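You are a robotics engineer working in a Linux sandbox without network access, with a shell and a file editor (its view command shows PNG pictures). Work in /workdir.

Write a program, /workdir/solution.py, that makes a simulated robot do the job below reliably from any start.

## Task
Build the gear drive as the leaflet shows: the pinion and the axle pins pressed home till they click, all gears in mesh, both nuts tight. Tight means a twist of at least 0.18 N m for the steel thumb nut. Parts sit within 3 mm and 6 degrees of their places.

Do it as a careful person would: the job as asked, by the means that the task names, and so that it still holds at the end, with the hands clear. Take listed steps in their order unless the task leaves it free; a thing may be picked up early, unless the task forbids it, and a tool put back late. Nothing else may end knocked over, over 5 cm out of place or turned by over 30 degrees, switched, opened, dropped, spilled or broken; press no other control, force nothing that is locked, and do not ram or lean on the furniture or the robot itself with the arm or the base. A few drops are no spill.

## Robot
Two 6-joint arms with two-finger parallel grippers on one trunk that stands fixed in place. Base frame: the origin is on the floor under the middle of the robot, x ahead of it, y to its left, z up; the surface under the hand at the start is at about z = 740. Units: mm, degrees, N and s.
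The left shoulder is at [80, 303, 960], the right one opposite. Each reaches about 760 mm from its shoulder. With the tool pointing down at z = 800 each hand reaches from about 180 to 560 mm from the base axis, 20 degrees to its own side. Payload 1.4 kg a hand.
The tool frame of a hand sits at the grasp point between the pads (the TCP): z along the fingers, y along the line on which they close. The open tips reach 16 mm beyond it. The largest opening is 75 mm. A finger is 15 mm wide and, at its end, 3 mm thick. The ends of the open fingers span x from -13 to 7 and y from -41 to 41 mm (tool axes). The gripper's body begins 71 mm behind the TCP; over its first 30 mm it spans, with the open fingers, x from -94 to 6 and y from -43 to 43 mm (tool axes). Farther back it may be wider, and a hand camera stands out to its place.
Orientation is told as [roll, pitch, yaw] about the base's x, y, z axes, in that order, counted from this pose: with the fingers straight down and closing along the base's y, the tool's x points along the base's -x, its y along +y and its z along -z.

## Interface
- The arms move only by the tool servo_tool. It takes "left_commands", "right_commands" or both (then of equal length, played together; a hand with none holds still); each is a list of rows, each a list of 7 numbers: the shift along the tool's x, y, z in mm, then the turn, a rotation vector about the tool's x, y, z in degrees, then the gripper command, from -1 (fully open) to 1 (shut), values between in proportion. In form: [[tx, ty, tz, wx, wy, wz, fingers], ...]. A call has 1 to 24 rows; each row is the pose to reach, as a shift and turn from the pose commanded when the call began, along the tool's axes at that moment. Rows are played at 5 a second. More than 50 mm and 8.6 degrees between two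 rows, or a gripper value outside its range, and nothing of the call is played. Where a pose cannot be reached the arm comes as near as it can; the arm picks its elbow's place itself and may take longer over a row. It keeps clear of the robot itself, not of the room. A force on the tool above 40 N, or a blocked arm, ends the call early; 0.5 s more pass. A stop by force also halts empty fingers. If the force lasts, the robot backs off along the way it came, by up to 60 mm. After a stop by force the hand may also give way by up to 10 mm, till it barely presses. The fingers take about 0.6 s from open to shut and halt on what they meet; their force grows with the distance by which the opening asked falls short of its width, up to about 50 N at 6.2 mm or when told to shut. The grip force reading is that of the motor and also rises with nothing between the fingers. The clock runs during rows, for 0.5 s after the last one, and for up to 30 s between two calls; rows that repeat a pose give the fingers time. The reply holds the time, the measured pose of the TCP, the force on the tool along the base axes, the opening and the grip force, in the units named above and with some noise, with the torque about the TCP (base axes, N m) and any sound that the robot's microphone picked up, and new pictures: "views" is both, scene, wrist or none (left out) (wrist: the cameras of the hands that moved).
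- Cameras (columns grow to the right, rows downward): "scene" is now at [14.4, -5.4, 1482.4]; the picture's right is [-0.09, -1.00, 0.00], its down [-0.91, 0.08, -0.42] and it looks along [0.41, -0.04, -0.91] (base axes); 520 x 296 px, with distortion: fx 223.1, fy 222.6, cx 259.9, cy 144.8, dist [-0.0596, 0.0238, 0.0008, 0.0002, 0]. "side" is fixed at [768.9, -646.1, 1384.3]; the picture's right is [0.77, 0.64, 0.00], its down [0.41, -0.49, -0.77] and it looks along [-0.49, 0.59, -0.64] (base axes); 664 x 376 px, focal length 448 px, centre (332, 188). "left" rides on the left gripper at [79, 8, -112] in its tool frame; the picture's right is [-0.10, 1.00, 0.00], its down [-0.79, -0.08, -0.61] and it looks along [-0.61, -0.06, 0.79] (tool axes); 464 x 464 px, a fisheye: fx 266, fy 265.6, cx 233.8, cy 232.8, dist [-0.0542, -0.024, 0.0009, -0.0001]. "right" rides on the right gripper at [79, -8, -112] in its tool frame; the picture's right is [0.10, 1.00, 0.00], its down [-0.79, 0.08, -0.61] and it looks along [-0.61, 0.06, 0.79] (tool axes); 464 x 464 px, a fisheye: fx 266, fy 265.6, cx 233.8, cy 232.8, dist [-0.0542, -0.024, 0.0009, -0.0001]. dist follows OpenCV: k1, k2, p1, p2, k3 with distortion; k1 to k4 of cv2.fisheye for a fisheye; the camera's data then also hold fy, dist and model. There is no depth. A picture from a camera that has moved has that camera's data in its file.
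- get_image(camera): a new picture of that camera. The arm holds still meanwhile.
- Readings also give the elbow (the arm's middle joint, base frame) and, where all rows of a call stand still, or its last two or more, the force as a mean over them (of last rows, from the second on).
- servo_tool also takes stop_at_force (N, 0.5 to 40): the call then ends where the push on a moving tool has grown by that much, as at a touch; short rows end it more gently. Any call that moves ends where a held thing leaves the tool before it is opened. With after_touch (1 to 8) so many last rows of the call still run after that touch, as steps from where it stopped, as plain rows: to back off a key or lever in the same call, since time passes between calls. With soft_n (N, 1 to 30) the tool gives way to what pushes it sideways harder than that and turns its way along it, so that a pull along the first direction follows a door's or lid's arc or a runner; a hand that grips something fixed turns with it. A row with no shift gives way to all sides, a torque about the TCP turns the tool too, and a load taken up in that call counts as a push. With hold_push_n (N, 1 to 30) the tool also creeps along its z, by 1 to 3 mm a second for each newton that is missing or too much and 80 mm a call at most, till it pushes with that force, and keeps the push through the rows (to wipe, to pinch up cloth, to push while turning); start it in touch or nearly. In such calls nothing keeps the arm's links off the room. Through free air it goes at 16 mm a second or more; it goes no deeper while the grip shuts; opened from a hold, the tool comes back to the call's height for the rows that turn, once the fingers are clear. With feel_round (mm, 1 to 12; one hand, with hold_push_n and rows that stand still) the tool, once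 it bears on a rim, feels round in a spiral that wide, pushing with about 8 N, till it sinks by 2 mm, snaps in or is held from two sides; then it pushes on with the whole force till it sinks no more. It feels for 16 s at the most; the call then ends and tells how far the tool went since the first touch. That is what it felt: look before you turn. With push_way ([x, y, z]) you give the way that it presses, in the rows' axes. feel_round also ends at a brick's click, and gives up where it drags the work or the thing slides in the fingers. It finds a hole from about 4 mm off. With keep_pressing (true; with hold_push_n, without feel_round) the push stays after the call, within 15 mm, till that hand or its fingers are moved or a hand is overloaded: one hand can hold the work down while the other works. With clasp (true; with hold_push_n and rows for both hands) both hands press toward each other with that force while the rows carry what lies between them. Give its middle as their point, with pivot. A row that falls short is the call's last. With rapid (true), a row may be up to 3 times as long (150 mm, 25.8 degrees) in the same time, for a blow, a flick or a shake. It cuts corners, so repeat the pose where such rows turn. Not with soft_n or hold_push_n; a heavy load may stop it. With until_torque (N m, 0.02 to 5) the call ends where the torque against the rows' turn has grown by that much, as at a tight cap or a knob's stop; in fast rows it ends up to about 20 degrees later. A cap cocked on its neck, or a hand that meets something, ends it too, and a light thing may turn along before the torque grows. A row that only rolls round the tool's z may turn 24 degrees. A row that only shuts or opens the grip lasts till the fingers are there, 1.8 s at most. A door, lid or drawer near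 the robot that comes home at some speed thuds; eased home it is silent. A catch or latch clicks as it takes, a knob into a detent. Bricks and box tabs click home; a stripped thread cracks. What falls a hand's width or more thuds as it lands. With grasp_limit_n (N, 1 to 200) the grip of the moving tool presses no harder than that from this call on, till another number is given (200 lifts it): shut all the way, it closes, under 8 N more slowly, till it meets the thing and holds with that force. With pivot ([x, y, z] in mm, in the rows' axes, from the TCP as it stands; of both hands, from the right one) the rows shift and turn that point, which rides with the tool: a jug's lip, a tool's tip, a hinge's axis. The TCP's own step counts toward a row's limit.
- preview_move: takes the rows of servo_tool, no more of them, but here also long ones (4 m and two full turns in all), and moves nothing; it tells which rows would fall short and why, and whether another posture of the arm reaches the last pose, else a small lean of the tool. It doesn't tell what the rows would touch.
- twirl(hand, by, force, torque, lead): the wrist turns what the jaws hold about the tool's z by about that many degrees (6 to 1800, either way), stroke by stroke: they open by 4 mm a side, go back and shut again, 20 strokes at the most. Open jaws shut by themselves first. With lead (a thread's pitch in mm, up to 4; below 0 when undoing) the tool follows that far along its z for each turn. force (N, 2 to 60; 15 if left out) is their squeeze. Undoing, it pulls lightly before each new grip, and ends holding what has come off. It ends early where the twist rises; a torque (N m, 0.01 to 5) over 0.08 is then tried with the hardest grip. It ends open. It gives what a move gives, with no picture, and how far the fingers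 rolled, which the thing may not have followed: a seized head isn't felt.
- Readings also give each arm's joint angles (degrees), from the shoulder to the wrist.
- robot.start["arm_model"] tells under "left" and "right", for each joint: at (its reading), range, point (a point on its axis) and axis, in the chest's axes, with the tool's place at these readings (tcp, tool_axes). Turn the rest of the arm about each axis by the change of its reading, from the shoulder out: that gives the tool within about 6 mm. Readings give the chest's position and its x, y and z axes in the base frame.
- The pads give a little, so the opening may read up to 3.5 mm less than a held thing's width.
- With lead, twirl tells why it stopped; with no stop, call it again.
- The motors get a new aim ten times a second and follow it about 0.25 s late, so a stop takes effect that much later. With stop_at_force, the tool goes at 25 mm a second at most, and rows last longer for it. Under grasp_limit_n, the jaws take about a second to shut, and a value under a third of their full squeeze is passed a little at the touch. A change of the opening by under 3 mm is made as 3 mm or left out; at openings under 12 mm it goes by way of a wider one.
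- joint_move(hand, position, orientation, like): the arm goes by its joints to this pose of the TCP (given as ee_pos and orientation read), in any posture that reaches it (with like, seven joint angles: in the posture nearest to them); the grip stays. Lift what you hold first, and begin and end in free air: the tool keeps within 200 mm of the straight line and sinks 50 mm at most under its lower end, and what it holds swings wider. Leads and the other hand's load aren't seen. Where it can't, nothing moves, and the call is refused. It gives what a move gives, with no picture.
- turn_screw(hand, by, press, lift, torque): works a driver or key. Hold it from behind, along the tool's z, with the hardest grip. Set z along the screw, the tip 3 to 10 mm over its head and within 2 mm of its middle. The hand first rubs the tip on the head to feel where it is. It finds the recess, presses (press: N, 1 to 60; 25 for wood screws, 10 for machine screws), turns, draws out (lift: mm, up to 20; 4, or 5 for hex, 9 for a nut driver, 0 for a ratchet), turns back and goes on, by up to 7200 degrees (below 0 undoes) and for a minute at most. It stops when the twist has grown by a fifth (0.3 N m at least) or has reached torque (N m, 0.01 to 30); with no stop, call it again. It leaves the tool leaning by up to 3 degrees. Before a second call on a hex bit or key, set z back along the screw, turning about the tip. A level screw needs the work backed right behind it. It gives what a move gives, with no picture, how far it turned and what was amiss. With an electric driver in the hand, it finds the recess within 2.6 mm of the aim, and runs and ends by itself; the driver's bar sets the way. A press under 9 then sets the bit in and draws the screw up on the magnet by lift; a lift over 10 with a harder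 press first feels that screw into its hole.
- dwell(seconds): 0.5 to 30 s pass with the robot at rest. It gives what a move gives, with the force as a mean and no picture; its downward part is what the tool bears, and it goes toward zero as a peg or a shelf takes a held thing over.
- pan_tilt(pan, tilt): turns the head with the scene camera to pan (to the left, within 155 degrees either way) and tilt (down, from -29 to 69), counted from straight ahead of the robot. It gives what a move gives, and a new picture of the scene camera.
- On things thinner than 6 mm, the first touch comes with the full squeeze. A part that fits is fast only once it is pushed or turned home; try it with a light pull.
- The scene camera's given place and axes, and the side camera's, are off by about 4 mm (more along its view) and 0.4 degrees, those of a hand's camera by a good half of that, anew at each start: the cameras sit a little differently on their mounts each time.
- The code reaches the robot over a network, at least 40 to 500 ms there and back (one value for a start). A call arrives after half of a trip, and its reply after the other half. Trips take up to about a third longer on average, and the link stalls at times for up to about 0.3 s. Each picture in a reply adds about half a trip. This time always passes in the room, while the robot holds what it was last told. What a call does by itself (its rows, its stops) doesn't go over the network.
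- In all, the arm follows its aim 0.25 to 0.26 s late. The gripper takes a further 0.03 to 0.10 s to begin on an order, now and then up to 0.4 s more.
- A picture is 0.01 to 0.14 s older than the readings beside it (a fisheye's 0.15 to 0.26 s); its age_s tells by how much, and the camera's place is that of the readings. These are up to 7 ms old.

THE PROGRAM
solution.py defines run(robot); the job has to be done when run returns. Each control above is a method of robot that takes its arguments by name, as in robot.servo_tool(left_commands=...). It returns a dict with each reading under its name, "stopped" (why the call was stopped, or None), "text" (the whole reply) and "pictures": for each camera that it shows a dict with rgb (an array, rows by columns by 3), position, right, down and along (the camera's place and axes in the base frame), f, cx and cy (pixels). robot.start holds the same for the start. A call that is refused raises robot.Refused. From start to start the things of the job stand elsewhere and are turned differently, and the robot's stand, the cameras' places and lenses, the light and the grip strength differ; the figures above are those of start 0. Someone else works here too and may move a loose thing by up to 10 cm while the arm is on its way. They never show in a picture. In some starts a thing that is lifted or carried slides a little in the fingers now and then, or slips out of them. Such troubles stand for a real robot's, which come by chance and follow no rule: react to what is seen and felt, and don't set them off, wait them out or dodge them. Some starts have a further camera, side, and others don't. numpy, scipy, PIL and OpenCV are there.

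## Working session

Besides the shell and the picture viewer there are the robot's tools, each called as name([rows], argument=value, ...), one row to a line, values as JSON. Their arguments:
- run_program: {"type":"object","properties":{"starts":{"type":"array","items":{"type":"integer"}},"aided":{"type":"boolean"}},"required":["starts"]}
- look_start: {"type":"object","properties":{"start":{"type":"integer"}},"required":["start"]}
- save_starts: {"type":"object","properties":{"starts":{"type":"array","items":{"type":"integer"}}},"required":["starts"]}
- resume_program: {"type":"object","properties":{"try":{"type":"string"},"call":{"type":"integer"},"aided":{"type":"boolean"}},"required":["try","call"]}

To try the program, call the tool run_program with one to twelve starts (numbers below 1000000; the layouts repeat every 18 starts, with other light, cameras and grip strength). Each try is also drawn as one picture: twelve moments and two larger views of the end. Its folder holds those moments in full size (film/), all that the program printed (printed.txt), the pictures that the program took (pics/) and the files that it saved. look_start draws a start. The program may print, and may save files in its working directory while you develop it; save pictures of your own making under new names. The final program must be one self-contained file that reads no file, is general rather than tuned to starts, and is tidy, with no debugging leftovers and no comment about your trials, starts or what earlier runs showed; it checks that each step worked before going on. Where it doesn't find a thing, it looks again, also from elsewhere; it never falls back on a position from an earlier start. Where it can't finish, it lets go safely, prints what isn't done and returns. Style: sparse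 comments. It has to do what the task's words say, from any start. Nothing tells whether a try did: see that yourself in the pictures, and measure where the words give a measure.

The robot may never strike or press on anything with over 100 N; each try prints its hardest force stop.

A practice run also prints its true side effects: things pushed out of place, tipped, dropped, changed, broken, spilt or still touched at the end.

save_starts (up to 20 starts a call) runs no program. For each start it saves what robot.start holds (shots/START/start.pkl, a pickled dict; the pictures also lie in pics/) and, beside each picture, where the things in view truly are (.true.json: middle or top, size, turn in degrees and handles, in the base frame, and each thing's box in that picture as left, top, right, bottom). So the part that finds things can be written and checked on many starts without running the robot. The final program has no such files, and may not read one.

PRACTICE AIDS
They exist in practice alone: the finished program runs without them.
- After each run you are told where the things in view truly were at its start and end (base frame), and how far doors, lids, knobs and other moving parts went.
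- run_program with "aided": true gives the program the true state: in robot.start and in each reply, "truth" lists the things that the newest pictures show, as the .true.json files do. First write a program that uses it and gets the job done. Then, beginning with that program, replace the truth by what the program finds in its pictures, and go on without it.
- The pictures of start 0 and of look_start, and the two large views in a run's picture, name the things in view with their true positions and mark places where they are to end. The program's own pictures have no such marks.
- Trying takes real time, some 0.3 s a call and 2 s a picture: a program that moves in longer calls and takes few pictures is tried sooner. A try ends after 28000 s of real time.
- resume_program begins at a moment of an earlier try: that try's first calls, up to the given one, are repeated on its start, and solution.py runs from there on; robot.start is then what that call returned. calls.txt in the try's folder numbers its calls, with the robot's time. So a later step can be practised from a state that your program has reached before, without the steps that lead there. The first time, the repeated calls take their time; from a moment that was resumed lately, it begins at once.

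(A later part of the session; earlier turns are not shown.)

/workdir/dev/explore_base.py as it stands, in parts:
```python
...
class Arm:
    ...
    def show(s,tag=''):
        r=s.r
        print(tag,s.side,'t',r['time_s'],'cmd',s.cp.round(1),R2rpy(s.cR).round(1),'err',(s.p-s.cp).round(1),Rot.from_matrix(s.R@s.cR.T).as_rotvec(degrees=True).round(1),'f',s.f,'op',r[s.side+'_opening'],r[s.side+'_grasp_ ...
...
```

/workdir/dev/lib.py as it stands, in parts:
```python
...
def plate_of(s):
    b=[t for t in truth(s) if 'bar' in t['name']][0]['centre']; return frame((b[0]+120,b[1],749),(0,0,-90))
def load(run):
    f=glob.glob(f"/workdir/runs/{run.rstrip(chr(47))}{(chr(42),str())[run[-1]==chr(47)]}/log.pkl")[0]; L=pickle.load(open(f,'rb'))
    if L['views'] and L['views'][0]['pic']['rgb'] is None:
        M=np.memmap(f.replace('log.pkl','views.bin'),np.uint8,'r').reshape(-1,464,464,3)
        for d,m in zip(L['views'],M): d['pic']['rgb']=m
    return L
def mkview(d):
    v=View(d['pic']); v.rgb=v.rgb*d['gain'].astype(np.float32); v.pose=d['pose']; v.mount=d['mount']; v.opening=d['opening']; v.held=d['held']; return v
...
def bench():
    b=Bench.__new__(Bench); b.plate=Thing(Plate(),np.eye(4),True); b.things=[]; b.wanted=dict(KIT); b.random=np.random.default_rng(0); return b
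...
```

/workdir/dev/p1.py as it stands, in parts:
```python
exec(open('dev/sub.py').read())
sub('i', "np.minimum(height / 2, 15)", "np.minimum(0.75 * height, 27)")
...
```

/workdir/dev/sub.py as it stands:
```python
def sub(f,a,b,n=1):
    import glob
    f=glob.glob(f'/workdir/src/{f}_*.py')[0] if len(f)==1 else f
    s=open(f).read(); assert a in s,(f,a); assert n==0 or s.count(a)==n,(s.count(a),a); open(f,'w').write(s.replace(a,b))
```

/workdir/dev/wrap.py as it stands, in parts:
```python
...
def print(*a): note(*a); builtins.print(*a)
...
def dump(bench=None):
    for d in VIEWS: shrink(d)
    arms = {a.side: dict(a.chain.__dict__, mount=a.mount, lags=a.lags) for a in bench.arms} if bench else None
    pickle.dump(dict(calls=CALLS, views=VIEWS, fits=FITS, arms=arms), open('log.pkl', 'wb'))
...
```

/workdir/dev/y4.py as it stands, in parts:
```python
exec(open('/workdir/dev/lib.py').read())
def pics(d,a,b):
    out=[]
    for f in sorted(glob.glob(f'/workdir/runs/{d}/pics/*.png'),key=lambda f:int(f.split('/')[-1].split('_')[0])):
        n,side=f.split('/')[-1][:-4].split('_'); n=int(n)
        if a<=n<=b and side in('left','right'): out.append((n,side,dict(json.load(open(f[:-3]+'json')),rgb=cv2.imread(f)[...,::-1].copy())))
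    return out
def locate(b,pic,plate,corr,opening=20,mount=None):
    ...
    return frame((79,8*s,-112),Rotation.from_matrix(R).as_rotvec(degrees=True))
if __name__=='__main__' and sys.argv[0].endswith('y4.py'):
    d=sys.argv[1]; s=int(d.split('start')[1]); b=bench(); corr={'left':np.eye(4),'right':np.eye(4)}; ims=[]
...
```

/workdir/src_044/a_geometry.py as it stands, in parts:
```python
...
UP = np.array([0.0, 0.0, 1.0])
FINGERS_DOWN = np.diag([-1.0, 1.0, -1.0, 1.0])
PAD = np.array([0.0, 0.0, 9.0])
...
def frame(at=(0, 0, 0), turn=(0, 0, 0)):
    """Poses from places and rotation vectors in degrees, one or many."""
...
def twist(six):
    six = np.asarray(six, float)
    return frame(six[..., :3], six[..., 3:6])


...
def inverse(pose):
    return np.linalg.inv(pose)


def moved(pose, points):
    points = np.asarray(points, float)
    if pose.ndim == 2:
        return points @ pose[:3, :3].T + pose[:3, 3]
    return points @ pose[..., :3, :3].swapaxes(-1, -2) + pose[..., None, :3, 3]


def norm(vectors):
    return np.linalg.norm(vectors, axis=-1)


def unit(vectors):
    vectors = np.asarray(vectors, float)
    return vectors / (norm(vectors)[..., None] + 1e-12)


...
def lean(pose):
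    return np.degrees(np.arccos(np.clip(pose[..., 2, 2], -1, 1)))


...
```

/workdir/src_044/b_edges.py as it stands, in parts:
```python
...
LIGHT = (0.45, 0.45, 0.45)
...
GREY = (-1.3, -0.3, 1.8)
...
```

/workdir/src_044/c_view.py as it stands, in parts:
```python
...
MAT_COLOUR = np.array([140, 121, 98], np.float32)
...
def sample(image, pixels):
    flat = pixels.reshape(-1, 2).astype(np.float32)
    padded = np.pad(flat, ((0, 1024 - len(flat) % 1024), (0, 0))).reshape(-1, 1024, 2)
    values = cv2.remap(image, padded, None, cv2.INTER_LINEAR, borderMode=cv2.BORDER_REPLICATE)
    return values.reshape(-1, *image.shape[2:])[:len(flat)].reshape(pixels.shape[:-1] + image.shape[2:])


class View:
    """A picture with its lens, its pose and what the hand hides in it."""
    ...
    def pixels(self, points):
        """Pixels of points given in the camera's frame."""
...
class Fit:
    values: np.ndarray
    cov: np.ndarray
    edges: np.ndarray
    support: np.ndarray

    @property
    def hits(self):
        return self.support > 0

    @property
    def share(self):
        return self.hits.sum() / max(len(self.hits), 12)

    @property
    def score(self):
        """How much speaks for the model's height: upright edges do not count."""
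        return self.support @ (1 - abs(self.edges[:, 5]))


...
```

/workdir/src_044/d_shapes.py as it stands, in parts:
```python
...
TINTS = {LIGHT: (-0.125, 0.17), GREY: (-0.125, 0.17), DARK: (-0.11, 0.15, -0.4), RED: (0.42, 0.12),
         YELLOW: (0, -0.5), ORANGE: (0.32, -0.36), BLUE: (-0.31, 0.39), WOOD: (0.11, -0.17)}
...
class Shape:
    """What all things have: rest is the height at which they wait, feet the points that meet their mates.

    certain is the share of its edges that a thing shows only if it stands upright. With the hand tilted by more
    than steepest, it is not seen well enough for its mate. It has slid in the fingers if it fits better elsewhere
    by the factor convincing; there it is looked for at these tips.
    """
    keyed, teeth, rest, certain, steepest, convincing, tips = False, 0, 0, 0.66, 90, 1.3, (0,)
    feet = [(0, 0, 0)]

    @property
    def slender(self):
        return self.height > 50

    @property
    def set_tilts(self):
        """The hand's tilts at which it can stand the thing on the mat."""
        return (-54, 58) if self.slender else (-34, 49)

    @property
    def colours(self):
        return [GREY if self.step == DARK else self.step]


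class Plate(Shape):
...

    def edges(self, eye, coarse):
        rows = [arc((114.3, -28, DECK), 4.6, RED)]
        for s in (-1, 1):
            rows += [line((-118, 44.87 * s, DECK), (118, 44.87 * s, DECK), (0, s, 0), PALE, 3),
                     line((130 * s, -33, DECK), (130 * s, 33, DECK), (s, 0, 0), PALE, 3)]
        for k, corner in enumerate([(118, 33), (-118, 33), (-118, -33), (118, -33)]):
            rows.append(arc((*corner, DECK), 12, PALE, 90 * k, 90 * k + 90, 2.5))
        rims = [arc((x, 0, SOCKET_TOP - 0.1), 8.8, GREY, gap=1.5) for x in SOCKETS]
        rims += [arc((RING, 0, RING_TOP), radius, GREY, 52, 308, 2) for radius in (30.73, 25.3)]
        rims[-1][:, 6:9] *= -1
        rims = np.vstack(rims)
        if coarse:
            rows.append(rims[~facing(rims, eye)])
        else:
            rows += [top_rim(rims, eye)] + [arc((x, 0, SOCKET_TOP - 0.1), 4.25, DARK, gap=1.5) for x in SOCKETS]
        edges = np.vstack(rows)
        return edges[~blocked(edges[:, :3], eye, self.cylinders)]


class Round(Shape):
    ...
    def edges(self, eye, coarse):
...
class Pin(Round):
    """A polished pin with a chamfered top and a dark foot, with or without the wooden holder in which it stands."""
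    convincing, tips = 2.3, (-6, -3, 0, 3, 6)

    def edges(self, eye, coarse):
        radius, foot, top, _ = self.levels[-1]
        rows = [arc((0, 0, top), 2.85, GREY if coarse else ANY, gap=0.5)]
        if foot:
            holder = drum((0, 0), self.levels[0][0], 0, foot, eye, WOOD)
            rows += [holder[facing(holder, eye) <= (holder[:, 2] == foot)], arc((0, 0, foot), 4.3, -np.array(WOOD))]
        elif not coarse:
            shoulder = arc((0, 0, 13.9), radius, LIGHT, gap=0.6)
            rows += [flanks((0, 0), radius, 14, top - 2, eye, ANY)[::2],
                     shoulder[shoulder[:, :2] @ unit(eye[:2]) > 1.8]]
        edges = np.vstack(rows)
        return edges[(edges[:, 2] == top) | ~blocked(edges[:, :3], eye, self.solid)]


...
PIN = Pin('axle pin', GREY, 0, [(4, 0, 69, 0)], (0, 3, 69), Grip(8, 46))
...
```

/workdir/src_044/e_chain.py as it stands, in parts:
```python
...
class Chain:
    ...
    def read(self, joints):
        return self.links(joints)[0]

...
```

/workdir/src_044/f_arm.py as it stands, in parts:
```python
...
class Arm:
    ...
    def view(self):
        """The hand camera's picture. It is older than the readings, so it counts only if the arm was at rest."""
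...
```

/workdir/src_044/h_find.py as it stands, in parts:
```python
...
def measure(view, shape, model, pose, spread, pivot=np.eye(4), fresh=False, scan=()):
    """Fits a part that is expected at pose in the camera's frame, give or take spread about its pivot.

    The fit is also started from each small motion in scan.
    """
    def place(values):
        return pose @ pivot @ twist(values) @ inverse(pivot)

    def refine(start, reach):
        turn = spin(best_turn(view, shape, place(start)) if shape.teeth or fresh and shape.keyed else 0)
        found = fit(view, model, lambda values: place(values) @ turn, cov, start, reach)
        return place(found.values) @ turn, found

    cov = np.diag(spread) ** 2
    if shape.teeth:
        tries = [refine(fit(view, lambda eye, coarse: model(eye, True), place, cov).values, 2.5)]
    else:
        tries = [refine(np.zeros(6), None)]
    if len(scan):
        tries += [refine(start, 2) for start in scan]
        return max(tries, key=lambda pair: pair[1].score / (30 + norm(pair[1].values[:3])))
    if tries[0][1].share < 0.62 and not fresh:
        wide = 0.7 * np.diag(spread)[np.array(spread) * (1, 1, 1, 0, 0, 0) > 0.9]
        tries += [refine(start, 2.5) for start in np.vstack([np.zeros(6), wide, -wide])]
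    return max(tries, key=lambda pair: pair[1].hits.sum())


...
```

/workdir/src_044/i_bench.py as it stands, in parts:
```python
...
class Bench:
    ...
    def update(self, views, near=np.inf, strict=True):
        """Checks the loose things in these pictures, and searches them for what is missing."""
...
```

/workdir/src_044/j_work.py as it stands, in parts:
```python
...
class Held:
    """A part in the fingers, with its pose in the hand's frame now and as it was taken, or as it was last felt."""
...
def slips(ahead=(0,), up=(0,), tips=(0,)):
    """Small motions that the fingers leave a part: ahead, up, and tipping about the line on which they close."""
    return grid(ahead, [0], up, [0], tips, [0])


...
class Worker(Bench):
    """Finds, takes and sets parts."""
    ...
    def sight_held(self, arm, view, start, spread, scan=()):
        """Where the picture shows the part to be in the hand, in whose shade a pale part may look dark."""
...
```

View /workdir/v/a.png

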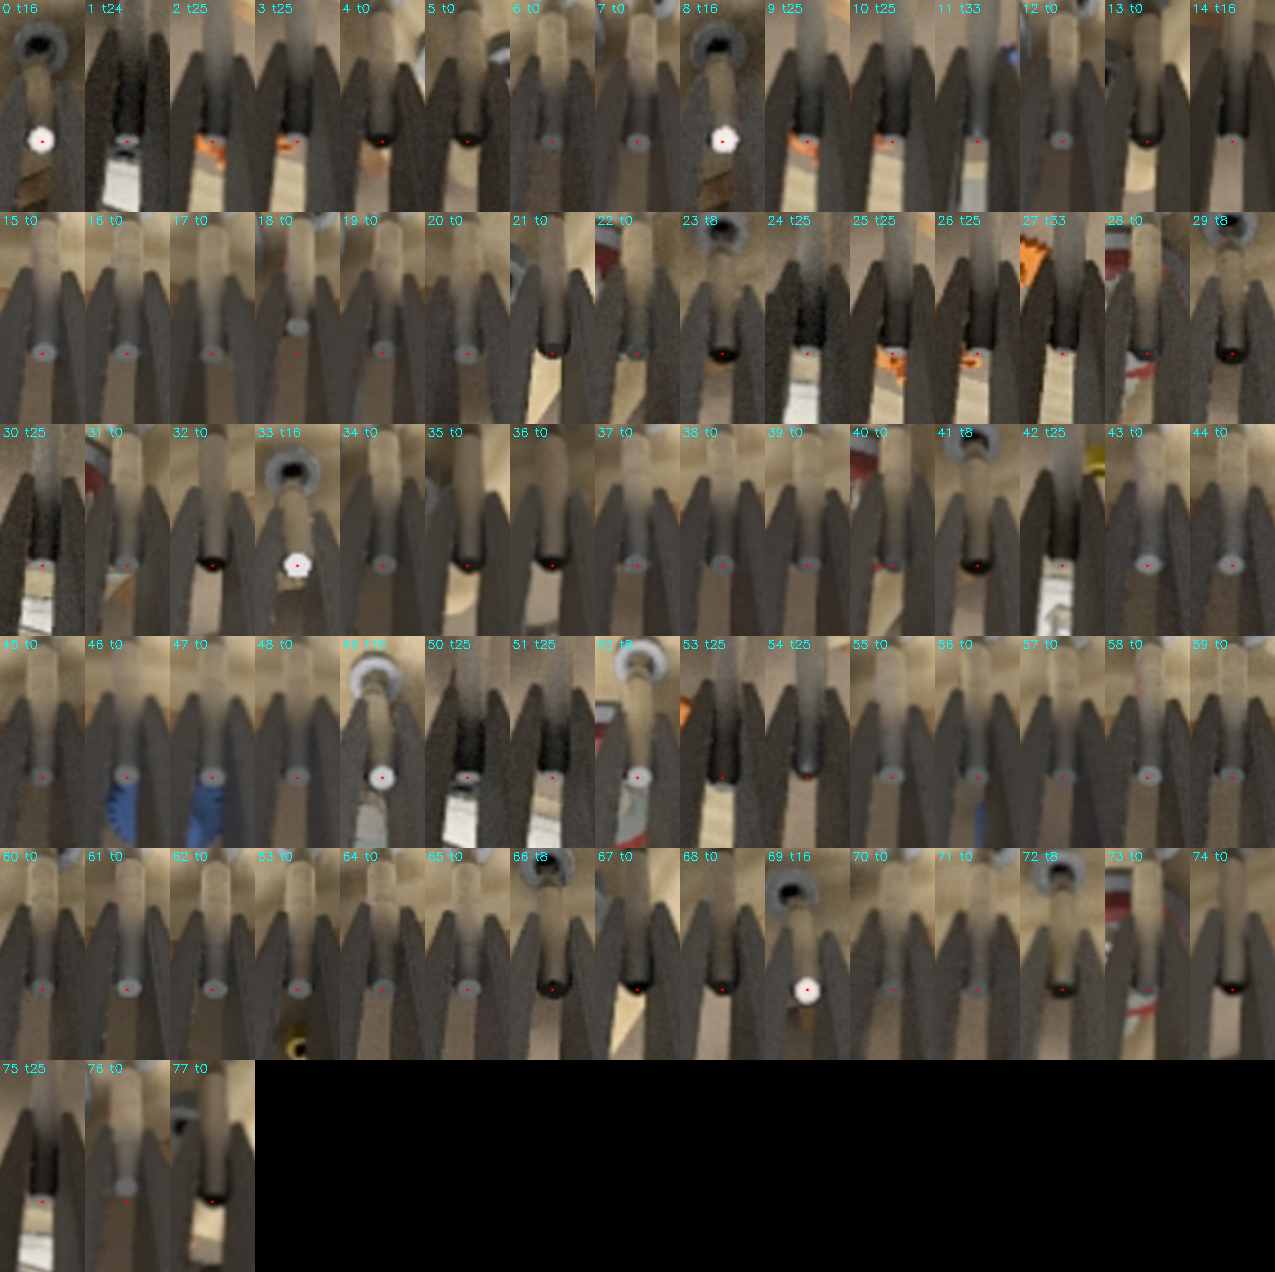

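```bash
cd /workdir && cat > dev/y10.py <<'E'
exec(open('/workdir/dev/y4.py').read().split("if __name__")[0])
C=pickle.load(open('/tmp/pins.pkl','rb')); D=[]
for i,c in enumerate(C):
    taken=c['views'][0]['held'][0][0]; tilt=lean(FINGERS_DOWN@taken)
    if tilt>60 or moved(inverse(taken),PAD)[2]<30: continue
    for d in c['views'][:3]: D.append((f"{i} {c['run']} {d['call']} t{tilt:.0f}",mkview(d),taken))
L=load('045_start122/'); mount=L['arms']['right']['mount']; V=[x for x in L['views'] if x['held'] and 150<=x['call']<=165]
taken=V[0]['held'][0][0]@twist([.45,-.27,-.51,0,0,0]); b=bench(); corr=np.eye(4)
for n,side,pic in pics('044_start122',191,247):
    v,f,corr=locate(b,pic,plate_of(122),corr,opening=6.7,mount=mount); D.append((f'x 044_start122 {n} t0',v,taken))
for _,v,_ in D: v.blurs={}; v.rgb=np.float16(v.rgb)
pickle.dump([(a,v.__dict__,t) for a,v,t in D],open('/tmp/pins2.pkl','wb'))
E
python3 dev/y10.py; cat > dev/y11.py <<'E'
exec(open('/workdir/dev/lib.py').read())
D=[]
for a,d,t in pickle.load(open('/tmp/pins2.pkl','rb')):
    v=View.__new__(View); v.__dict__.update(d); D.append((a,v,t))
def top_score(view,poses,k=3,q=1.,nw=.25):
    eye=unit(inverse(poses[0])[:3,3]*(1,1,0)); across=np.cross(UP,eye)
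    def shades(points):
        logs=np.log((sample(view.rgb,view.pixels(moved(poses,points)))+8)/(MAT_COLOUR+8))
        return np.concatenate([logs[...,1:2],k*(logs[...,::2]-logs[...,1:2])],-1)
    row=np.outer([-1.6,-.8,0,.8,1.6],across)
    inside=shades(np.vstack([row+69*UP+s*eye for s in(-.9,0,.9)]))
    near=shades(row+4*eye+67*UP); far=shades(row-4*eye+70.2*UP)
    m=inside.mean(1,keepdims=True)
    dn,df=np.median(norm(near-m),1),np.median(norm(far-m),1)
    tint=m[:,0,1:]/k@unit(TINTS[GREY])/norm(TINTS[GREY])
    return (np.sqrt(dn*df)-q*norm(inside-m).mean(1))*np.clip(tint,0.05,.8),tint
if __name__=='__main__':
  ups=np.arange(-13,6,.5); z=list(ups).index(0)
  for a,v,t in D:
    v.rgb=np.float32(v.rgb)
    s,tint=top_score(v,inverse(v.mount)@t@frame(np.outer(ups,UP)))
    here=s[abs(ups)<=1.5].max(); away=np.where(abs(ups)>2.5,s,-9)
    if away.max()>.5*here or abs(ups[s.argmax()])>1.2: print(a,f'best {ups[s.argmax()]} here {here:.2f} tint {tint[z]:.2f} away {away.max():.2f} at {ups[away.argmax()]} tint {tint[away.argmax()]:.2f}')
    v.rgb=None
E
python3 dev/y11.py
```

```text
0 040_start1 687 t16 best -1.5 here 1.13 tint 0.91 away 1.02 at -3.0 tint 0.91
0 040_start1 690 t16 best -1.0 here 1.05 tint 0.92 away 0.97 at -3.0 tint 0.93
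0 040_start1 693 t16 best -0.5 here 1.05 tint 0.92 away 1.00 at -3.0 tint 0.92
1 040_start1 828 t24 best 0.0 here 1.15 tint 0.90 away 0.84 at 3.0 tint 1.30
2 040_start11 159 t25 best -1.5 here 0.70 tint -0.50 away 0.36 at -3.5 tint 0.74
3 040_start11 180 t25 best -1.0 here 0.66 tint 0.22 away 0.37 at -3.5 tint 0.72
4 040_start35 164 t0 best -2.0 here 0.29 tint -0.38 away 0.21 at -3.0 tint 0.37
4 040_start35 167 t0 best -2.0 here 0.27 tint -0.40 away 0.25 at -3.0 tint 0.43
4 040_start35 169 t0 best -1.5 here 0.26 tint -0.18 away 0.24 at -6.0 tint 0.49
5 040_start35 187 t0 best -2.0 here 0.05 tint -0.26 away 0.05 at -3.0 tint 0.11
5 040_start35 189 t0 best -1.5 here 0.32 tint -0.09 away 0.18 at -3.0 tint 0.37
5 040_start35 191 t0 best -1.5 here 0.27 tint -0.01 away 0.12 at -3.0 tint 0.26
8 041_start1 278 t16 best 0.5 here 0.96 tint 0.91 away 0.90 at -3.0 tint 0.90
8 041_start1 280 t16 best -1.0 here 0.95 tint 0.92 away 0.88 at -3.0 tint 0.91
8 041_start1 286 t16 best -1.5 here 0.93 tint 0.92 away 0.91 at -3.0 tint 0.92
10 041_start11 209 t25 best -1.0 here 0.55 tint 0.39 away 0.33 at -3.5 tint 0.75
12 041_start14 151 t0 best -1.0 here 0.52 tint 1.07 away 0.29 at -3.0 tint 1.04
13 041_start14 177 t0 best -1.5 here 0.56 tint 0.24 away 0.22 at -3.0 tint 0.45
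16 041_start17 181 t0 best -0.5 here 0.45 tint 1.09 away 0.24 at -3.0 tint 1.06
18 041_start6 129 t0 best -10.0 here 0.01 tint -0.18 away 0.56 at -10.0 tint 1.08
18 041_start6 134 t0 best -10.5 here 0.01 tint -0.17 away 0.61 at -10.5 tint 1.09
18 041_start6 140 t0 best -10.5 here 0.01 tint -0.13 away 0.81 at -10.5 tint 1.13
19 041_start6 393 t0 best -2.0 here 0.44 tint 0.82 away 0.41 at -3.0 tint 1.07
19 041_start6 395 t0 best -2.0 here 0.45 tint 0.78 away 0.39 at -3.0 tint 1.01
19 041_start6 397 t0 best -2.0 here 0.42 tint 0.78 away 0.36 at -3.0 tint 1.03
21 041_start9 164 t0 best -2.0 here 0.54 tint 0.17 away 0.48 at -3.0 tint 0.71
21 041_start9 166 t0 best -2.0 here 0.51 tint 0.21 away 0.39 at -3.0 tint 0.72
21 041_start9 172 t0 best -2.0 here 0.59 tint 0.34 away 0.38 at -3.0 tint 0.72
22 042_start100 168 t0 best -1.5 here 0.59 tint 0.95 away 0.47 at -3.0 tint 0.94
22 042_start100 170 t0 best 5.5 here 0.46 tint 1.08 away 0.52 at 5.5 tint 0.79
22 042_start100 174 t0 best -1.5 here 0.44 tint 0.99 away 0.36 at -3.0 tint 0.87
23 042_start100 196 t8 best -1.0 here 0.43 tint 0.35 away 0.33 at -7.0 tint 0.56
23 042_start100 198 t8 best -0.5 here 0.58 tint 0.41 away 0.31 at -6.0 tint 0.53
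23 042_start100 204 t8 best -0.5 here 0.70 tint 0.55 away 0.42 at -8.0 tint 0.63
28 042_start102 206 t0 best 5.5 here 0.48 tint 0.99 away 1.01 at 5.5 tint 0.95
31 042_start103 134 t0 best -0.5 here 0.57 tint 1.01 away 0.29 at -3.0 tint 0.89
31 042_start103 143 t0 best -1.0 here 0.51 tint 0.99 away 0.31 at -3.0 tint 0.89
32 042_start103 168 t0 best -1.5 here 0.40 tint 0.01 away 0.22 at -3.0 tint 0.46
32 042_start103 170 t0 best -1.5 here 0.43 tint 0.14 away 0.17 at -3.0 tint 0.37
32 042_start103 174 t0 best -1.5 here 0.43 tint -0.26 away 0.23 at -5.5 tint 0.51
33 042_start103 199 t16 best 2.5 here 1.00 tint 1.13 away 1.01 at 3.0 tint 1.08
33 042_start103 202 t16 best 2.0 here 0.91 tint 1.14 away 0.85 at 3.0 tint 1.10
33 042_start103 208 t16 best 1.0 here 0.95 tint 1.13 away 0.85 at 3.0 tint 1.07
35 042_start104 178 t0 best -1.5 here 0.49 tint 0.24 away 0.26 at -3.0 tint 0.59
36 042_start104 207 t0 best -1.5 here 0.54 tint 0.23 away 0.23 at -3.0 tint 0.40
36 042_start104 209 t0 best -1.5 here 0.44 tint 0.24 away 0.15 at -3.0 tint 0.28
39 042_start105 190 t0 best -1.0 here 0.42 tint 1.05 away 0.25 at -3.0 tint 0.99
40 042_start106 129 t0 best -2.0 here 0.45 tint 0.69 away 0.40 at -3.0 tint 0.86
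40 042_start106 132 t0 best 3.0 here 0.42 tint 0.98 away 0.45 at 3.0 tint 0.79
40 042_start106 135 t0 best -1.0 here 0.46 tint 1.02 away 0.34 at -3.0 tint 0.82
41 042_start106 154 t8 best -1.0 here 0.23 tint 0.10 away 0.18 at -5.5 tint 0.32
41 042_start106 158 t8 best -5.5 here 0.20 tint -0.13 away 0.25 at -5.5 tint 0.34
41 042_start106 160 t8 best -6.0 here 0.10 tint -0.08 away 0.15 at -6.0 tint 0.29
46 043_start108 133 t0 best -1.0 here 0.73 tint 1.26 away 0.45 at -3.0 tint 1.09
46 043_start108 137 t0 best 0.0 here 0.68 tint 1.11 away 0.51 at 4.5 tint 2.41
47 043_start108 161 t0 best -0.5 here 0.52 tint 1.12 away 0.29 at 5.5 tint 0.25
48 043_start108 188 t0 best -1.0 here 0.42 tint 1.04 away 0.25 at -3.0 tint 1.08
49 043_start109 154 t16 best 0.5 here 0.89 tint 1.10 away 0.65 at -3.0 tint 1.06
49 043_start109 157 t16 best 0.0 here 0.89 tint 1.10 away 0.66 at -3.0 tint 1.06
49 043_start109 161 t16 best 0.0 here 1.17 tint 1.09 away 0.89 at -3.0 tint 1.04
50 043_start109 186 t25 best -0.5 here 1.18 tint 0.95 away 0.65 at 3.0 tint 1.18
51 043_start109 212 t25 best -0.5 here 0.59 tint 0.71 away 0.40 at -3.5 tint 0.74
51 043_start109 220 t25 best -0.5 here 0.60 tint 0.70 away 0.36 at -3.0 tint 0.76
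52 043_start110 124 t8 best -1.0 here 0.50 tint 1.04 away 0.26 at -3.0 tint 0.94
52 043_start110 129 t8 best -1.0 here 0.81 tint 1.06 away 0.52 at -3.0 tint 0.94
53 043_start110 148 t25 best 2.0 here 0.50 tint 0.43 away 0.39 at 3.0 tint 0.53
53 043_start110 150 t25 best 2.5 here 0.27 tint 0.53 away 0.50 at 3.0 tint 0.71
53 043_start110 156 t25 best 2.5 here 0.28 tint 0.56 away 0.52 at 3.0 tint 0.75
54 043_start110 176 t25 best -3.5 here 0.24 tint -0.06 away 0.25 at -3.5 tint 1.09
54 043_start110 180 t25 best -3.5 here 0.20 tint -0.09 away 0.20 at -3.5 tint 1.01
54 043_start110 183 t25 best -2.0 here 0.17 tint 0.31 away 0.15 at -3.0 tint 1.04
57 043_start111 285 t0 best -1.0 here 0.40 tint 0.99 away 0.21 at -3.0 tint 1.00
59 043_start112 160 t0 best -0.5 here 0.48 tint 1.07 away 0.26 at -3.0 tint 1.08
59 043_start112 164 t0 best -0.5 here 0.45 tint 1.09 away 0.28 at -3.0 tint 1.07
61 043_start113 141 t0 best -1.5 here 0.52 tint 1.07 away 0.30 at -3.0 tint 1.11
61 043_start113 144 t0 best -1.0 here 0.52 tint 1.07 away 0.27 at -3.0 tint 1.09
64 043_start114 128 t0 best -1.0 here 0.48 tint 1.01 away 0.25 at -3.0 tint 0.97
65 043_start114 151 t0 best -0.5 here 0.45 tint 1.05 away 0.26 at -6.0 tint 0.73
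67 043_start115 147 t0 best -2.0 here 0.36 tint -0.44 away 0.36 at -3.0 tint 0.62
67 043_start115 149 t0 best -1.5 here 0.47 tint -0.27 away 0.30 at -3.0 tint 0.55
67 043_start115 154 t0 best -2.0 here 0.46 tint -0.20 away 0.28 at -3.0 tint 0.58
68 043_start115 175 t0 best -1.5 here 0.60 tint 0.37 away 0.24 at -3.0 tint 0.51
68 043_start115 177 t0 best -1.5 here 0.53 tint 0.17 away 0.24 at -3.0 tint 0.52
68 043_start115 182 t0 best -1.5 here 0.50 tint 0.25 away 0.20 at -3.0 tint 0.45
69 043_start115 207 t16 best 1.0 here 1.06 tint 0.80 away 0.94 at 3.0 tint 0.80
69 043_start115 211 t16 best 0.5 here 0.97 tint 0.80 away 0.78 at 3.0 tint 0.78
69 043_start115 215 t16 best 0.5 here 0.87 tint 0.78 away 0.80 at 3.0 tint 0.76
70 045_start117 143 t0 best -0.5 here 0.41 tint 1.03 away 0.21 at -3.0 tint 0.92
70 045_start117 150 t0 best -1.0 here 0.38 tint 1.02 away 0.28 at -3.0 tint 0.94
71 045_start117 170 t0 best -1.5 here 0.35 tint 1.00 away 0.18 at -3.0 tint 0.90
73 045_start120 238 t0 best 4.0 here 0.43 tint 1.04 away 0.82 at 4.0 tint 0.94
73 045_start120 241 t0 best 0.5 here 0.27 tint 1.02 away 0.16 at -3.0 tint 0.75
74 045_start120 265 t0 best -2.0 here 0.18 tint -0.09 away 0.14 at -6.0 tint 0.34
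74 045_start120 268 t0 best -2.0 here 0.23 tint -0.10 away 0.22 at -5.5 tint 0.47
74 045_start120 274 t0 best -1.5 here 0.21 tint -0.13 away 0.17 at -5.5 tint 0.37
76 045_start122 156 t0 best -5.5 here 0.04 tint -0.10 away 0.45 at -5.5 tint 1.11
76 045_start122 158 t0 best -5.5 here 0.03 tint -0.11 away 0.50 at -5.5 tint 1.11
76 045_start122 164 t0 best -6.0 here 0.02 tint -0.70 away 0.53 at -6.0 tint 1.11
77 045_start122 184 t0 best -3.0 here 0.06 tint -0.60 away 0.19 at -3.0 tint 0.31
77 045_start122 188 t0 best -2.5 here 0.07 tint -0.38 away 0.16 at -3.0 tint 0.30
77 045_start122 190 t0 best -6.0 here 0.19 tint -0.36 away 0.25 at -6.0 tint 0.48
x 044_start122 191 t0 best -10.5 here 0.02 tint -0.30 away 0.68 at -10.5 tint 1.15
x 044_start122 197 t0 best -10.0 here 0.03 tint -0.50 away 0.78 at -10.0 tint 1.15
x 044_start122 204 t0 best -12.0 here 0.03 tint -1.06 away 1.08 at -12.0 tint 1.10
x 044_start122 212 t0 best -12.0 here 0.03 tint -0.61 away 1.15 at -12.0 tint 1.11
x 044_start122 218 t0 best -12.0 here 0.03 tint -0.59 away 1.10 at -12.0 tint 1.17
x 044_start122 226 t0 best -11.5 here 0.05 tint -1.13 away 1.16 at -11.5 tint 1.10
x 044_start122 234 t0 best -11.5 here 0.05 tint -1.24 away 1.14 at -11.5 tint 1.10
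x 044_start122 241 t0 best -12.0 here 0.05 tint -1.05 away 1.16 at -12.0 tint 1.10
x 044_start122 247 t0 best -12.0 here 0.05 tint -1.03 away 1.17 at -12.0 tint 1.11
```

```bash
cd /workdir && cat dev/sub.py; python3 - <<'E'
exec(open('dev/sub.py').read())
sub('d','''    than steepest, it is not seen well enough for its mate. It has slid in the fingers if it fits better elsewhere
    by the factor convincing; there it is looked for at these tips.
    """
    keyed, teeth, rest, certain, steepest, convincing, tips = False, 0, 0, 0.66, 90, 1.3, (0,)
    feet = [(0, 0, 0)]
''','''    than steepest, it is not seen well enough for its mate. It has slid in the fingers if it is rated better elsewhere
    by the factor convincing; there it is looked for at these tips.
    """
    keyed, teeth, rest, certain, steepest, convincing, tips = False, 0, 0, 0.66, 90, 1.3, (0,)
    feet = [(0, 0, 0)]

    def rating(self, view, pose, found):
        """How much speaks for the height of a part in the fingers: upright edges do not count."""
        return found.support @ (1 - abs(found.edges[:, 5]))
''')
sub('d','''    convincing, tips = 2.3, (-6, -3, 0, 3, 6)
''','''    convincing, tips = 3.5, range(-21, 22, 3)

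    def rating(self, view, pose, found):
        """Both ends must show: the edge of the foot, and the top as an even, colourless disc."""
        def shades(points):
            logs = np.log((sample(view.rgb, view.pixels(moved(pose, points))) + 8) / (MAT_COLOUR + 8))
            return np.c_[logs[:, 1], 3 * (logs[:, ::2] - logs[:, 1:2])]

        way = unit(inverse(pose)[:3, 3] * (1, 1, 0))
        row = np.outer(np.linspace(-1.6, 1.6, 5), np.cross(UP, way)) + self.height * UP
        disc = shades(np.vstack([row - 0.9 * way, row, row + 0.9 * way]))
        mean = disc.mean(0)
        near, far = (np.median(norm(shades(row + step) - mean)) for step in (4 * way - 2 * UP, 1.2 * UP - 4 * way))
        greyness = np.clip(mean[1:] @ TINTS[GREY] / (3 * norm(TINTS[GREY]) ** 2), 0.05, 0.8)
        top = max(np.sqrt(near * far) - norm(disc - mean).mean(), 0) * greyness
        return (top + 0.15) * (found.support @ (found.edges[:, 9:] == LIGHT).all(1) + 4)
''')
sub('c','''
    @property
    def score(self):
        """How much speaks for the model's height: upright edges do not count."""
        return self.support @ (1 - abs(self.edges[:, 5]))
''','')
sub('h','pair[1].score / (30 + norm(pair[1].values[:3]))','shape.rating(view, *pair) / (30 + norm(pair[1].values[:3]))')
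E
grep -n "\.score" src/*; cat > dev/y12.py <<'E'
exec(open('/workdir/dev/lib.py').read())
w=Worker.__new__(Worker)
for a,d,t in pickle.load(open('/tmp/pins2.pkl','rb'))[int(sys.argv[1])::2]:
    v=View.__new__(View); v.__dict__.update(d); v.rgb=np.float32(v.rgb); v.blurs={}
    arm=type('A',(),dict(mount=v.mount,held=Held(PIN,PIN.grips[0],t,t)))
    if a[0]=='x' and int(a.split()[2])>200: t=keep
    pose,found=w.sight_held(arm,v,t,(0.5,0.4,1.2,0.3,0.6,1.5))
    wide,third=w.sight_held(arm,v,t,(1.2,0.5,5,0.4,10,2),slips(up=np.arange(-12,5,1.5),tips=PIN.tips))
    if a[0]=='x' and int(a.split()[2])<200: keep=wide
    r0,r1=PIN.rating(v,inverse(v.mount)@pose,found),PIN.rating(v,inverse(v.mount)@wide,third)
    print(f'{r1/r0:.2f} {a} same {r0:.1f} {found.share:.2f} wide {r1:.1f} {third.share:.2f}',third.values[[0,2,4]].round(1),flush=True)
E
export OMP_NUM_THREADS=1 OPENBLAS_NUM_THREADS=1; python3 dev/y12.py 0 > /tmp/o0 & python3 dev/y12.py 1 > /tmp/o1; wait; cat /tmp/o0 /tmp/o1 | sort -rn | head -50
```

```text
def sub(f,a,b,n=1):
    import glob
    f=glob.glob(f'/workdir/src/{f}_*.py')[0] if len(f)==1 else f
    s=open(f).read(); assert a in s,(f,a); assert n==0 or s.count(a)==n,(s.count(a),a); open(f,'w').write(s.replace(a,b))
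src/j_work.py:218:            if far and other.score > held.shape.convincing * found.score + 2 and other.share > SURE:
src/j_work.py:219:                trace('slid', untwist(inverse(held.taken) @ slid), found.score, other.score, other.share)
28.43 18 041_start6 140 t0 same 0.6 0.23 wide 18.0 0.78 [-0.2 -6.2 -8.8]
14.00 76 045_start122 158 t0 same 0.8 0.36 wide 11.2 0.70 [-1.1 -9.1 16. ]
11.49 76 045_start122 164 t0 same 1.1 0.43 wide 12.7 0.80 [-0.3 -5.1 -1.1]
10.56 76 045_start122 156 t0 same 0.9 0.41 wide 10.0 0.78 [-0.3 -4.8 -1. ]
10.17 18 041_start6 129 t0 same 1.2 0.40 wide 12.5 0.80 [-0.5 -8.4 -4.1]
8.22 53 043_start110 150 t25 same 1.2 0.41 wide 10.1 0.75 [ 0.1  3.2 -0.2]
8.18 53 043_start110 148 t25 same 1.3 0.46 wide 10.5 0.84 [ 0.2  2.7 -0.1]
8.17 53 043_start110 156 t25 same 1.3 0.44 wide 10.7 0.82 [0.2 3.1 0. ]
7.93 18 041_start6 134 t0 same 1.7 0.47 wide 13.7 0.80 [-0.5 -8.3 -4.4]
6.39 3 040_start11 185 t25 same 2.6 0.55 wide 16.7 0.52 [ 0.1 -1.1 -3.8]
5.53 x 044_start122 197 t0 same 3.1 0.63 wide 16.9 0.81 [-0.5 -7.2 -5.9]
5.04 3 040_start11 183 t25 same 3.1 0.56 wide 15.4 0.67 [ 0.1 -0.4 -2.2]
4.90 3 040_start11 180 t25 same 2.8 0.67 wide 13.8 0.56 [ 0.1 -0.9 -3.2]
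4.88 x 044_start122 191 t0 same 2.9 0.63 wide 14.3 0.88 [-0.4 -7.3 -4.7]
4.57 x 044_start122 204 t0 same 4.7 0.39 wide 21.7 0.88 [  0.2  -0.  -12.9]
4.41 x 044_start122 247 t0 same 5.2 0.42 wide 23.1 0.90 [  0.3   0.1 -12.2]
4.38 x 044_start122 234 t0 same 5.2 0.47 wide 22.6 0.88 [  0.3   0.3 -12.1]
4.26 x 044_start122 212 t0 same 5.2 0.53 wide 22.0 0.94 [  0.4   0.1 -11.2]
4.26 2 040_start11 159 t25 same 3.4 0.75 wide 14.4 0.71 [-0.1 -0.9 -1.1]
3.80 9 041_start11 191 t25 same 4.1 0.77 wide 15.7 0.61 [-0.  -0.8 -0.9]
3.69 9 041_start11 183 t25 same 3.5 0.75 wide 13.0 0.50 [ 0.  -0.9 -0.9]
3.58 67 043_start115 154 t0 same 3.1 0.62 wide 11.0 0.68 [-0.1 -1.2 -0.8]
3.43 21 041_start9 164 t0 same 3.3 0.55 wide 11.2 0.52 [-0.  -1.4 -0.7]
3.40 67 043_start115 149 t0 same 2.9 0.68 wide 9.7 0.71 [ 0.  -1.4 -0.9]
3.28 32 042_start103 168 t0 same 2.9 0.67 wide 9.5 0.68 [-0.1 -1.  -1.2]
3.23 68 043_start115 177 t0 same 3.9 0.59 wide 12.7 0.66 [-0.1 -1.  -0.8]
3.06 68 043_start115 175 t0 same 4.2 0.56 wide 13.0 0.64 [-0.  -1.  -0.9]
2.98 32 042_start103 174 t0 same 3.6 0.73 wide 10.6 0.74 [-0.2 -1.1 -1.2]
2.94 67 043_start115 147 t0 same 2.4 0.68 wide 7.1 0.72 [ 0.  -1.4 -1.1]
2.94 21 041_start9 166 t0 same 3.7 0.56 wide 11.0 0.52 [-0.1 -1.5 -0.8]
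2.89 5 040_start35 189 t0 same 3.0 0.55 wide 8.5 0.60 [-0.1 -1.  -0.8]
2.80 21 041_start9 172 t0 same 4.9 0.61 wide 13.7 0.54 [-0.1 -1.3 -0.7]
2.74 32 042_start103 170 t0 same 3.7 0.80 wide 10.2 0.74 [-0.1 -1.  -1. ]
2.56 68 043_start115 182 t0 same 4.9 0.65 wide 12.6 0.72 [-0.1 -1.  -0.8]
2.49 5 040_start35 191 t0 same 3.3 0.61 wide 8.3 0.69 [-0.2 -1.  -0.8]
2.37 36 042_start104 207 t0 same 4.9 0.73 wide 11.7 0.73 [-0.1 -1.  -1.8]
2.30 77 045_start122 184 t0 same 2.0 0.58 wide 4.7 0.55 [ -1.2 -10.5  21.3]
2.29 74 045_start120 268 t0 same 3.2 0.64 wide 7.3 0.67 [-0.1 -1.1 -1. ]
2.27 28 042_start102 206 t0 same 10.5 0.76 wide 23.8 0.75 [0.6 3.7 3.3]
2.24 2 040_start11 154 t25 same 2.9 0.89 wide 6.4 0.70 [-0.1 -2.5 -3.4]
2.19 x 044_start122 226 t0 same 10.4 0.50 wide 22.9 0.98 [  0.4   0.4 -11.2]
2.13 77 045_start122 190 t0 same 3.4 0.55 wide 7.3 0.60 [-0.2 -1.  -0.9]
2.07 4 040_start35 167 t0 same 2.9 0.52 wide 6.0 0.51 [ 0.  -1.1 -1. ]
2.06 54 043_start110 176 t25 same 2.8 0.79 wide 5.7 0.70 [-0.1 -2.6 -3.8]
2.03 74 045_start120 265 t0 same 2.4 0.66 wide 4.9 0.70 [-0.1 -1.2 -0.9]
2.02 4 040_start35 169 t0 same 3.7 0.62 wide 7.6 0.81 [-0.  -1.1 -0.8]
1.96 4 040_start35 164 t0 same 2.5 0.42 wide 4.8 0.47 [ 0.1 -1.1 -1. ]
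1.87 74 045_start120 274 t0 same 3.7 0.70 wide 7.0 0.73 [-0.2 -1.1 -1.1]
1.85 36 042_start104 209 t0 same 5.5 0.69 wide 10.1 0.67 [-0.1 -1.  -1.7]
1.79 x 044_start122 218 t0 same 11.7 0.64 wide 20.9 0.96 [  0.3  -0.2 -12.4]
```

```bash
cd /workdir && python3 - <<'E'
exec(open('dev/sub.py').read())
s=open('src/d_shapes.py').read()
a=s.index("    def rating(self, view, pose, found):\n        \"\"\"Both ends"); b=s.index("    def edges(self, eye, coarse):\n        radius, foot, top, _ = self.levels[-1]")
s=s[:a]+'''    def top_shows(self, view, pose):
        """How much the place of its top looks like an even, colourless disc."""
        def shades(points):
            logs = np.log((sample(view.rgb, view.pixels(moved(pose, points))) + 8) / (MAT_COLOUR + 8))
            return np.c_[logs[:, 1], 3 * (logs[:, ::2] - logs[:, 1:2])]

        way = unit(inverse(pose)[:3, 3] * (1, 1, 0))
        row = np.outer(np.linspace(-1.6, 1.6, 5), np.cross(UP, way)) + self.height * UP
        disc = shades(np.vstack([row - 0.9 * way, row, row + 0.9 * way]))
        mean = disc.mean(0)
        near, far = (np.median(norm(shades(row + step) - mean)) for step in (4 * way - 2 * UP, 1.2 * UP - 4 * way))
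        greyness = np.clip(mean[1:] @ TINTS[GREY] / (3 * norm(TINTS[GREY]) ** 2), 0.05, 0.8)
        return max(np.sqrt(near * far) - norm(disc - mean).mean(), 0) * greyness

    def rating(self, view, pose, found):
        """Both ends must show."""
        top = max(self.top_shows(view, pose @ frame(rise * UP)) for rise in (-1.5, -0.7, 0, 0.7))
        return (top + 0.15) * (found.support @ np.where((found.edges[:, 9:] == LIGHT).all(1), 1, 0.15) + 2)

'''+s[b:]
open('src/d_shapes.py','w').write(s)
sub('h','(30 + norm(pair[1].values[:3]))','(30 + norm(pair[1].values))')
E
export OMP_NUM_THREADS=1 OPENBLAS_NUM_THREADS=1; python3 dev/y12.py 0 > /tmp/o0 & python3 dev/y12.py 1 > /tmp/o1; wait; cat /tmp/o0 /tmp/o1 | sort -rn | head -36
```

```text
38.82 18 041_start6 140 t0 same 0.5 0.23 wide 21.3 0.91 [-0.2 -6.9 -9.2]
12.00 76 045_start122 164 t0 same 1.3 0.43 wide 15.2 0.87 [-0.2 -5.  -0.7]
11.50 76 045_start122 158 t0 same 1.0 0.36 wide 11.4 0.75 [-0.2 -4.  -0.2]
11.46 18 041_start6 129 t0 same 1.3 0.40 wide 15.2 0.80 [-0.4 -7.  -3. ]
9.40 76 045_start122 156 t0 same 1.3 0.41 wide 11.8 0.75 [-0.3 -3.8 -0.3]
8.73 18 041_start6 134 t0 same 1.9 0.47 wide 16.3 0.80 [-0.4 -7.  -3.5]
7.32 x 044_start122 212 t0 same 3.7 0.17 wide 27.0 1.00 [  0.3  -0.6 -12. ]
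6.94 53 043_start110 156 t25 same 1.9 0.44 wide 13.3 0.82 [0.2 3.2 0.1]
6.93 53 043_start110 150 t25 same 1.8 0.41 wide 12.7 0.77 [ 0.1  3.1 -0.1]
6.70 x 044_start122 247 t0 same 4.1 0.17 wide 27.7 0.98 [  0.3  -0.2 -12.5]
6.10 x 044_start122 197 t0 same 3.4 0.63 wide 20.5 0.84 [-0.4 -6.4 -5. ]
6.00 x 044_start122 191 t0 same 3.1 0.63 wide 18.6 0.97 [-0.4 -7.  -4.4]
5.93 53 043_start110 148 t25 same 2.6 0.46 wide 15.2 0.81 [ 0.1  2.8 -0.1]
5.55 x 044_start122 204 t0 same 4.5 0.22 wide 25.0 0.88 [  0.2  -0.1 -13. ]
5.30 x 044_start122 234 t0 same 5.2 0.26 wide 27.4 0.98 [  0.2  -0.3 -12.6]
3.18 3 040_start11 185 t25 same 7.2 0.55 wide 22.8 0.84 [ 0.2 -0.2 -1.8]
3.03 3 040_start11 183 t25 same 7.2 0.56 wide 21.7 0.78 [ 0.2 -0.3 -2. ]
2.79 67 043_start115 147 t0 same 3.1 0.68 wide 8.7 0.74 [ 0.  -1.4 -1. ]
2.23 28 042_start102 206 t0 same 11.6 0.76 wide 25.9 0.75 [0.6 3.7 3.3]
2.18 4 040_start35 167 t0 same 3.4 0.52 wide 7.4 0.53 [ 0.  -1.  -0.9]
2.11 4 040_start35 164 t0 same 2.8 0.42 wide 6.0 0.51 [ 0.1 -1.2 -1. ]
2.04 x 044_start122 226 t0 same 11.3 0.29 wide 23.0 0.67 [-0.2 -2.6 -2.4]
2.03 67 043_start115 149 t0 same 5.1 0.68 wide 10.3 0.72 [-0.  -1.4 -0.9]
2.01 77 045_start122 188 t0 same 3.3 0.56 wide 6.7 0.56 [-0.2 -3.   7. ]
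2.00 3 040_start11 180 t25 same 7.7 0.67 wide 15.3 0.70 [ 0.1 -0.3 -2. ]
1.98 74 045_start120 268 t0 same 3.8 0.64 wide 7.5 0.67 [-0.1 -1.1 -1. ]
1.94 77 045_start122 184 t0 same 2.9 0.58 wide 5.6 0.61 [-0.1 -1.1 -1. ]
1.92 77 045_start122 190 t0 same 3.9 0.55 wide 7.6 0.60 [-0.2 -1.  -0.9]
1.86 73 045_start120 238 t0 same 11.4 0.71 wide 21.2 0.70 [0.4 4.  3.6]
1.73 74 045_start120 274 t0 same 4.2 0.70 wide 7.3 0.73 [-0.2 -1.1 -1.1]
1.71 74 045_start120 265 t0 same 3.1 0.66 wide 5.3 0.70 [-0.1 -1.1 -0.9]
1.56 x 044_start122 241 t0 same 15.2 0.36 wide 23.6 0.74 [-0.3 -2.9 -1.2]
1.56 67 043_start115 154 t0 same 7.4 0.62 wide 11.5 0.68 [-0.1 -1.2 -0.8]
1.55 x 044_start122 218 t0 same 13.8 0.52 wide 21.3 0.70 [-0.3 -2.8  0.3]
1.50 28 042_start102 211 t0 same 13.6 0.83 wide 20.4 0.65 [0.6 5.9 4.9]
1.46 0 040_start1 690 t16 same 16.2 0.54 wide 23.7 0.86 [ 0.2 -3.   2.1]
```

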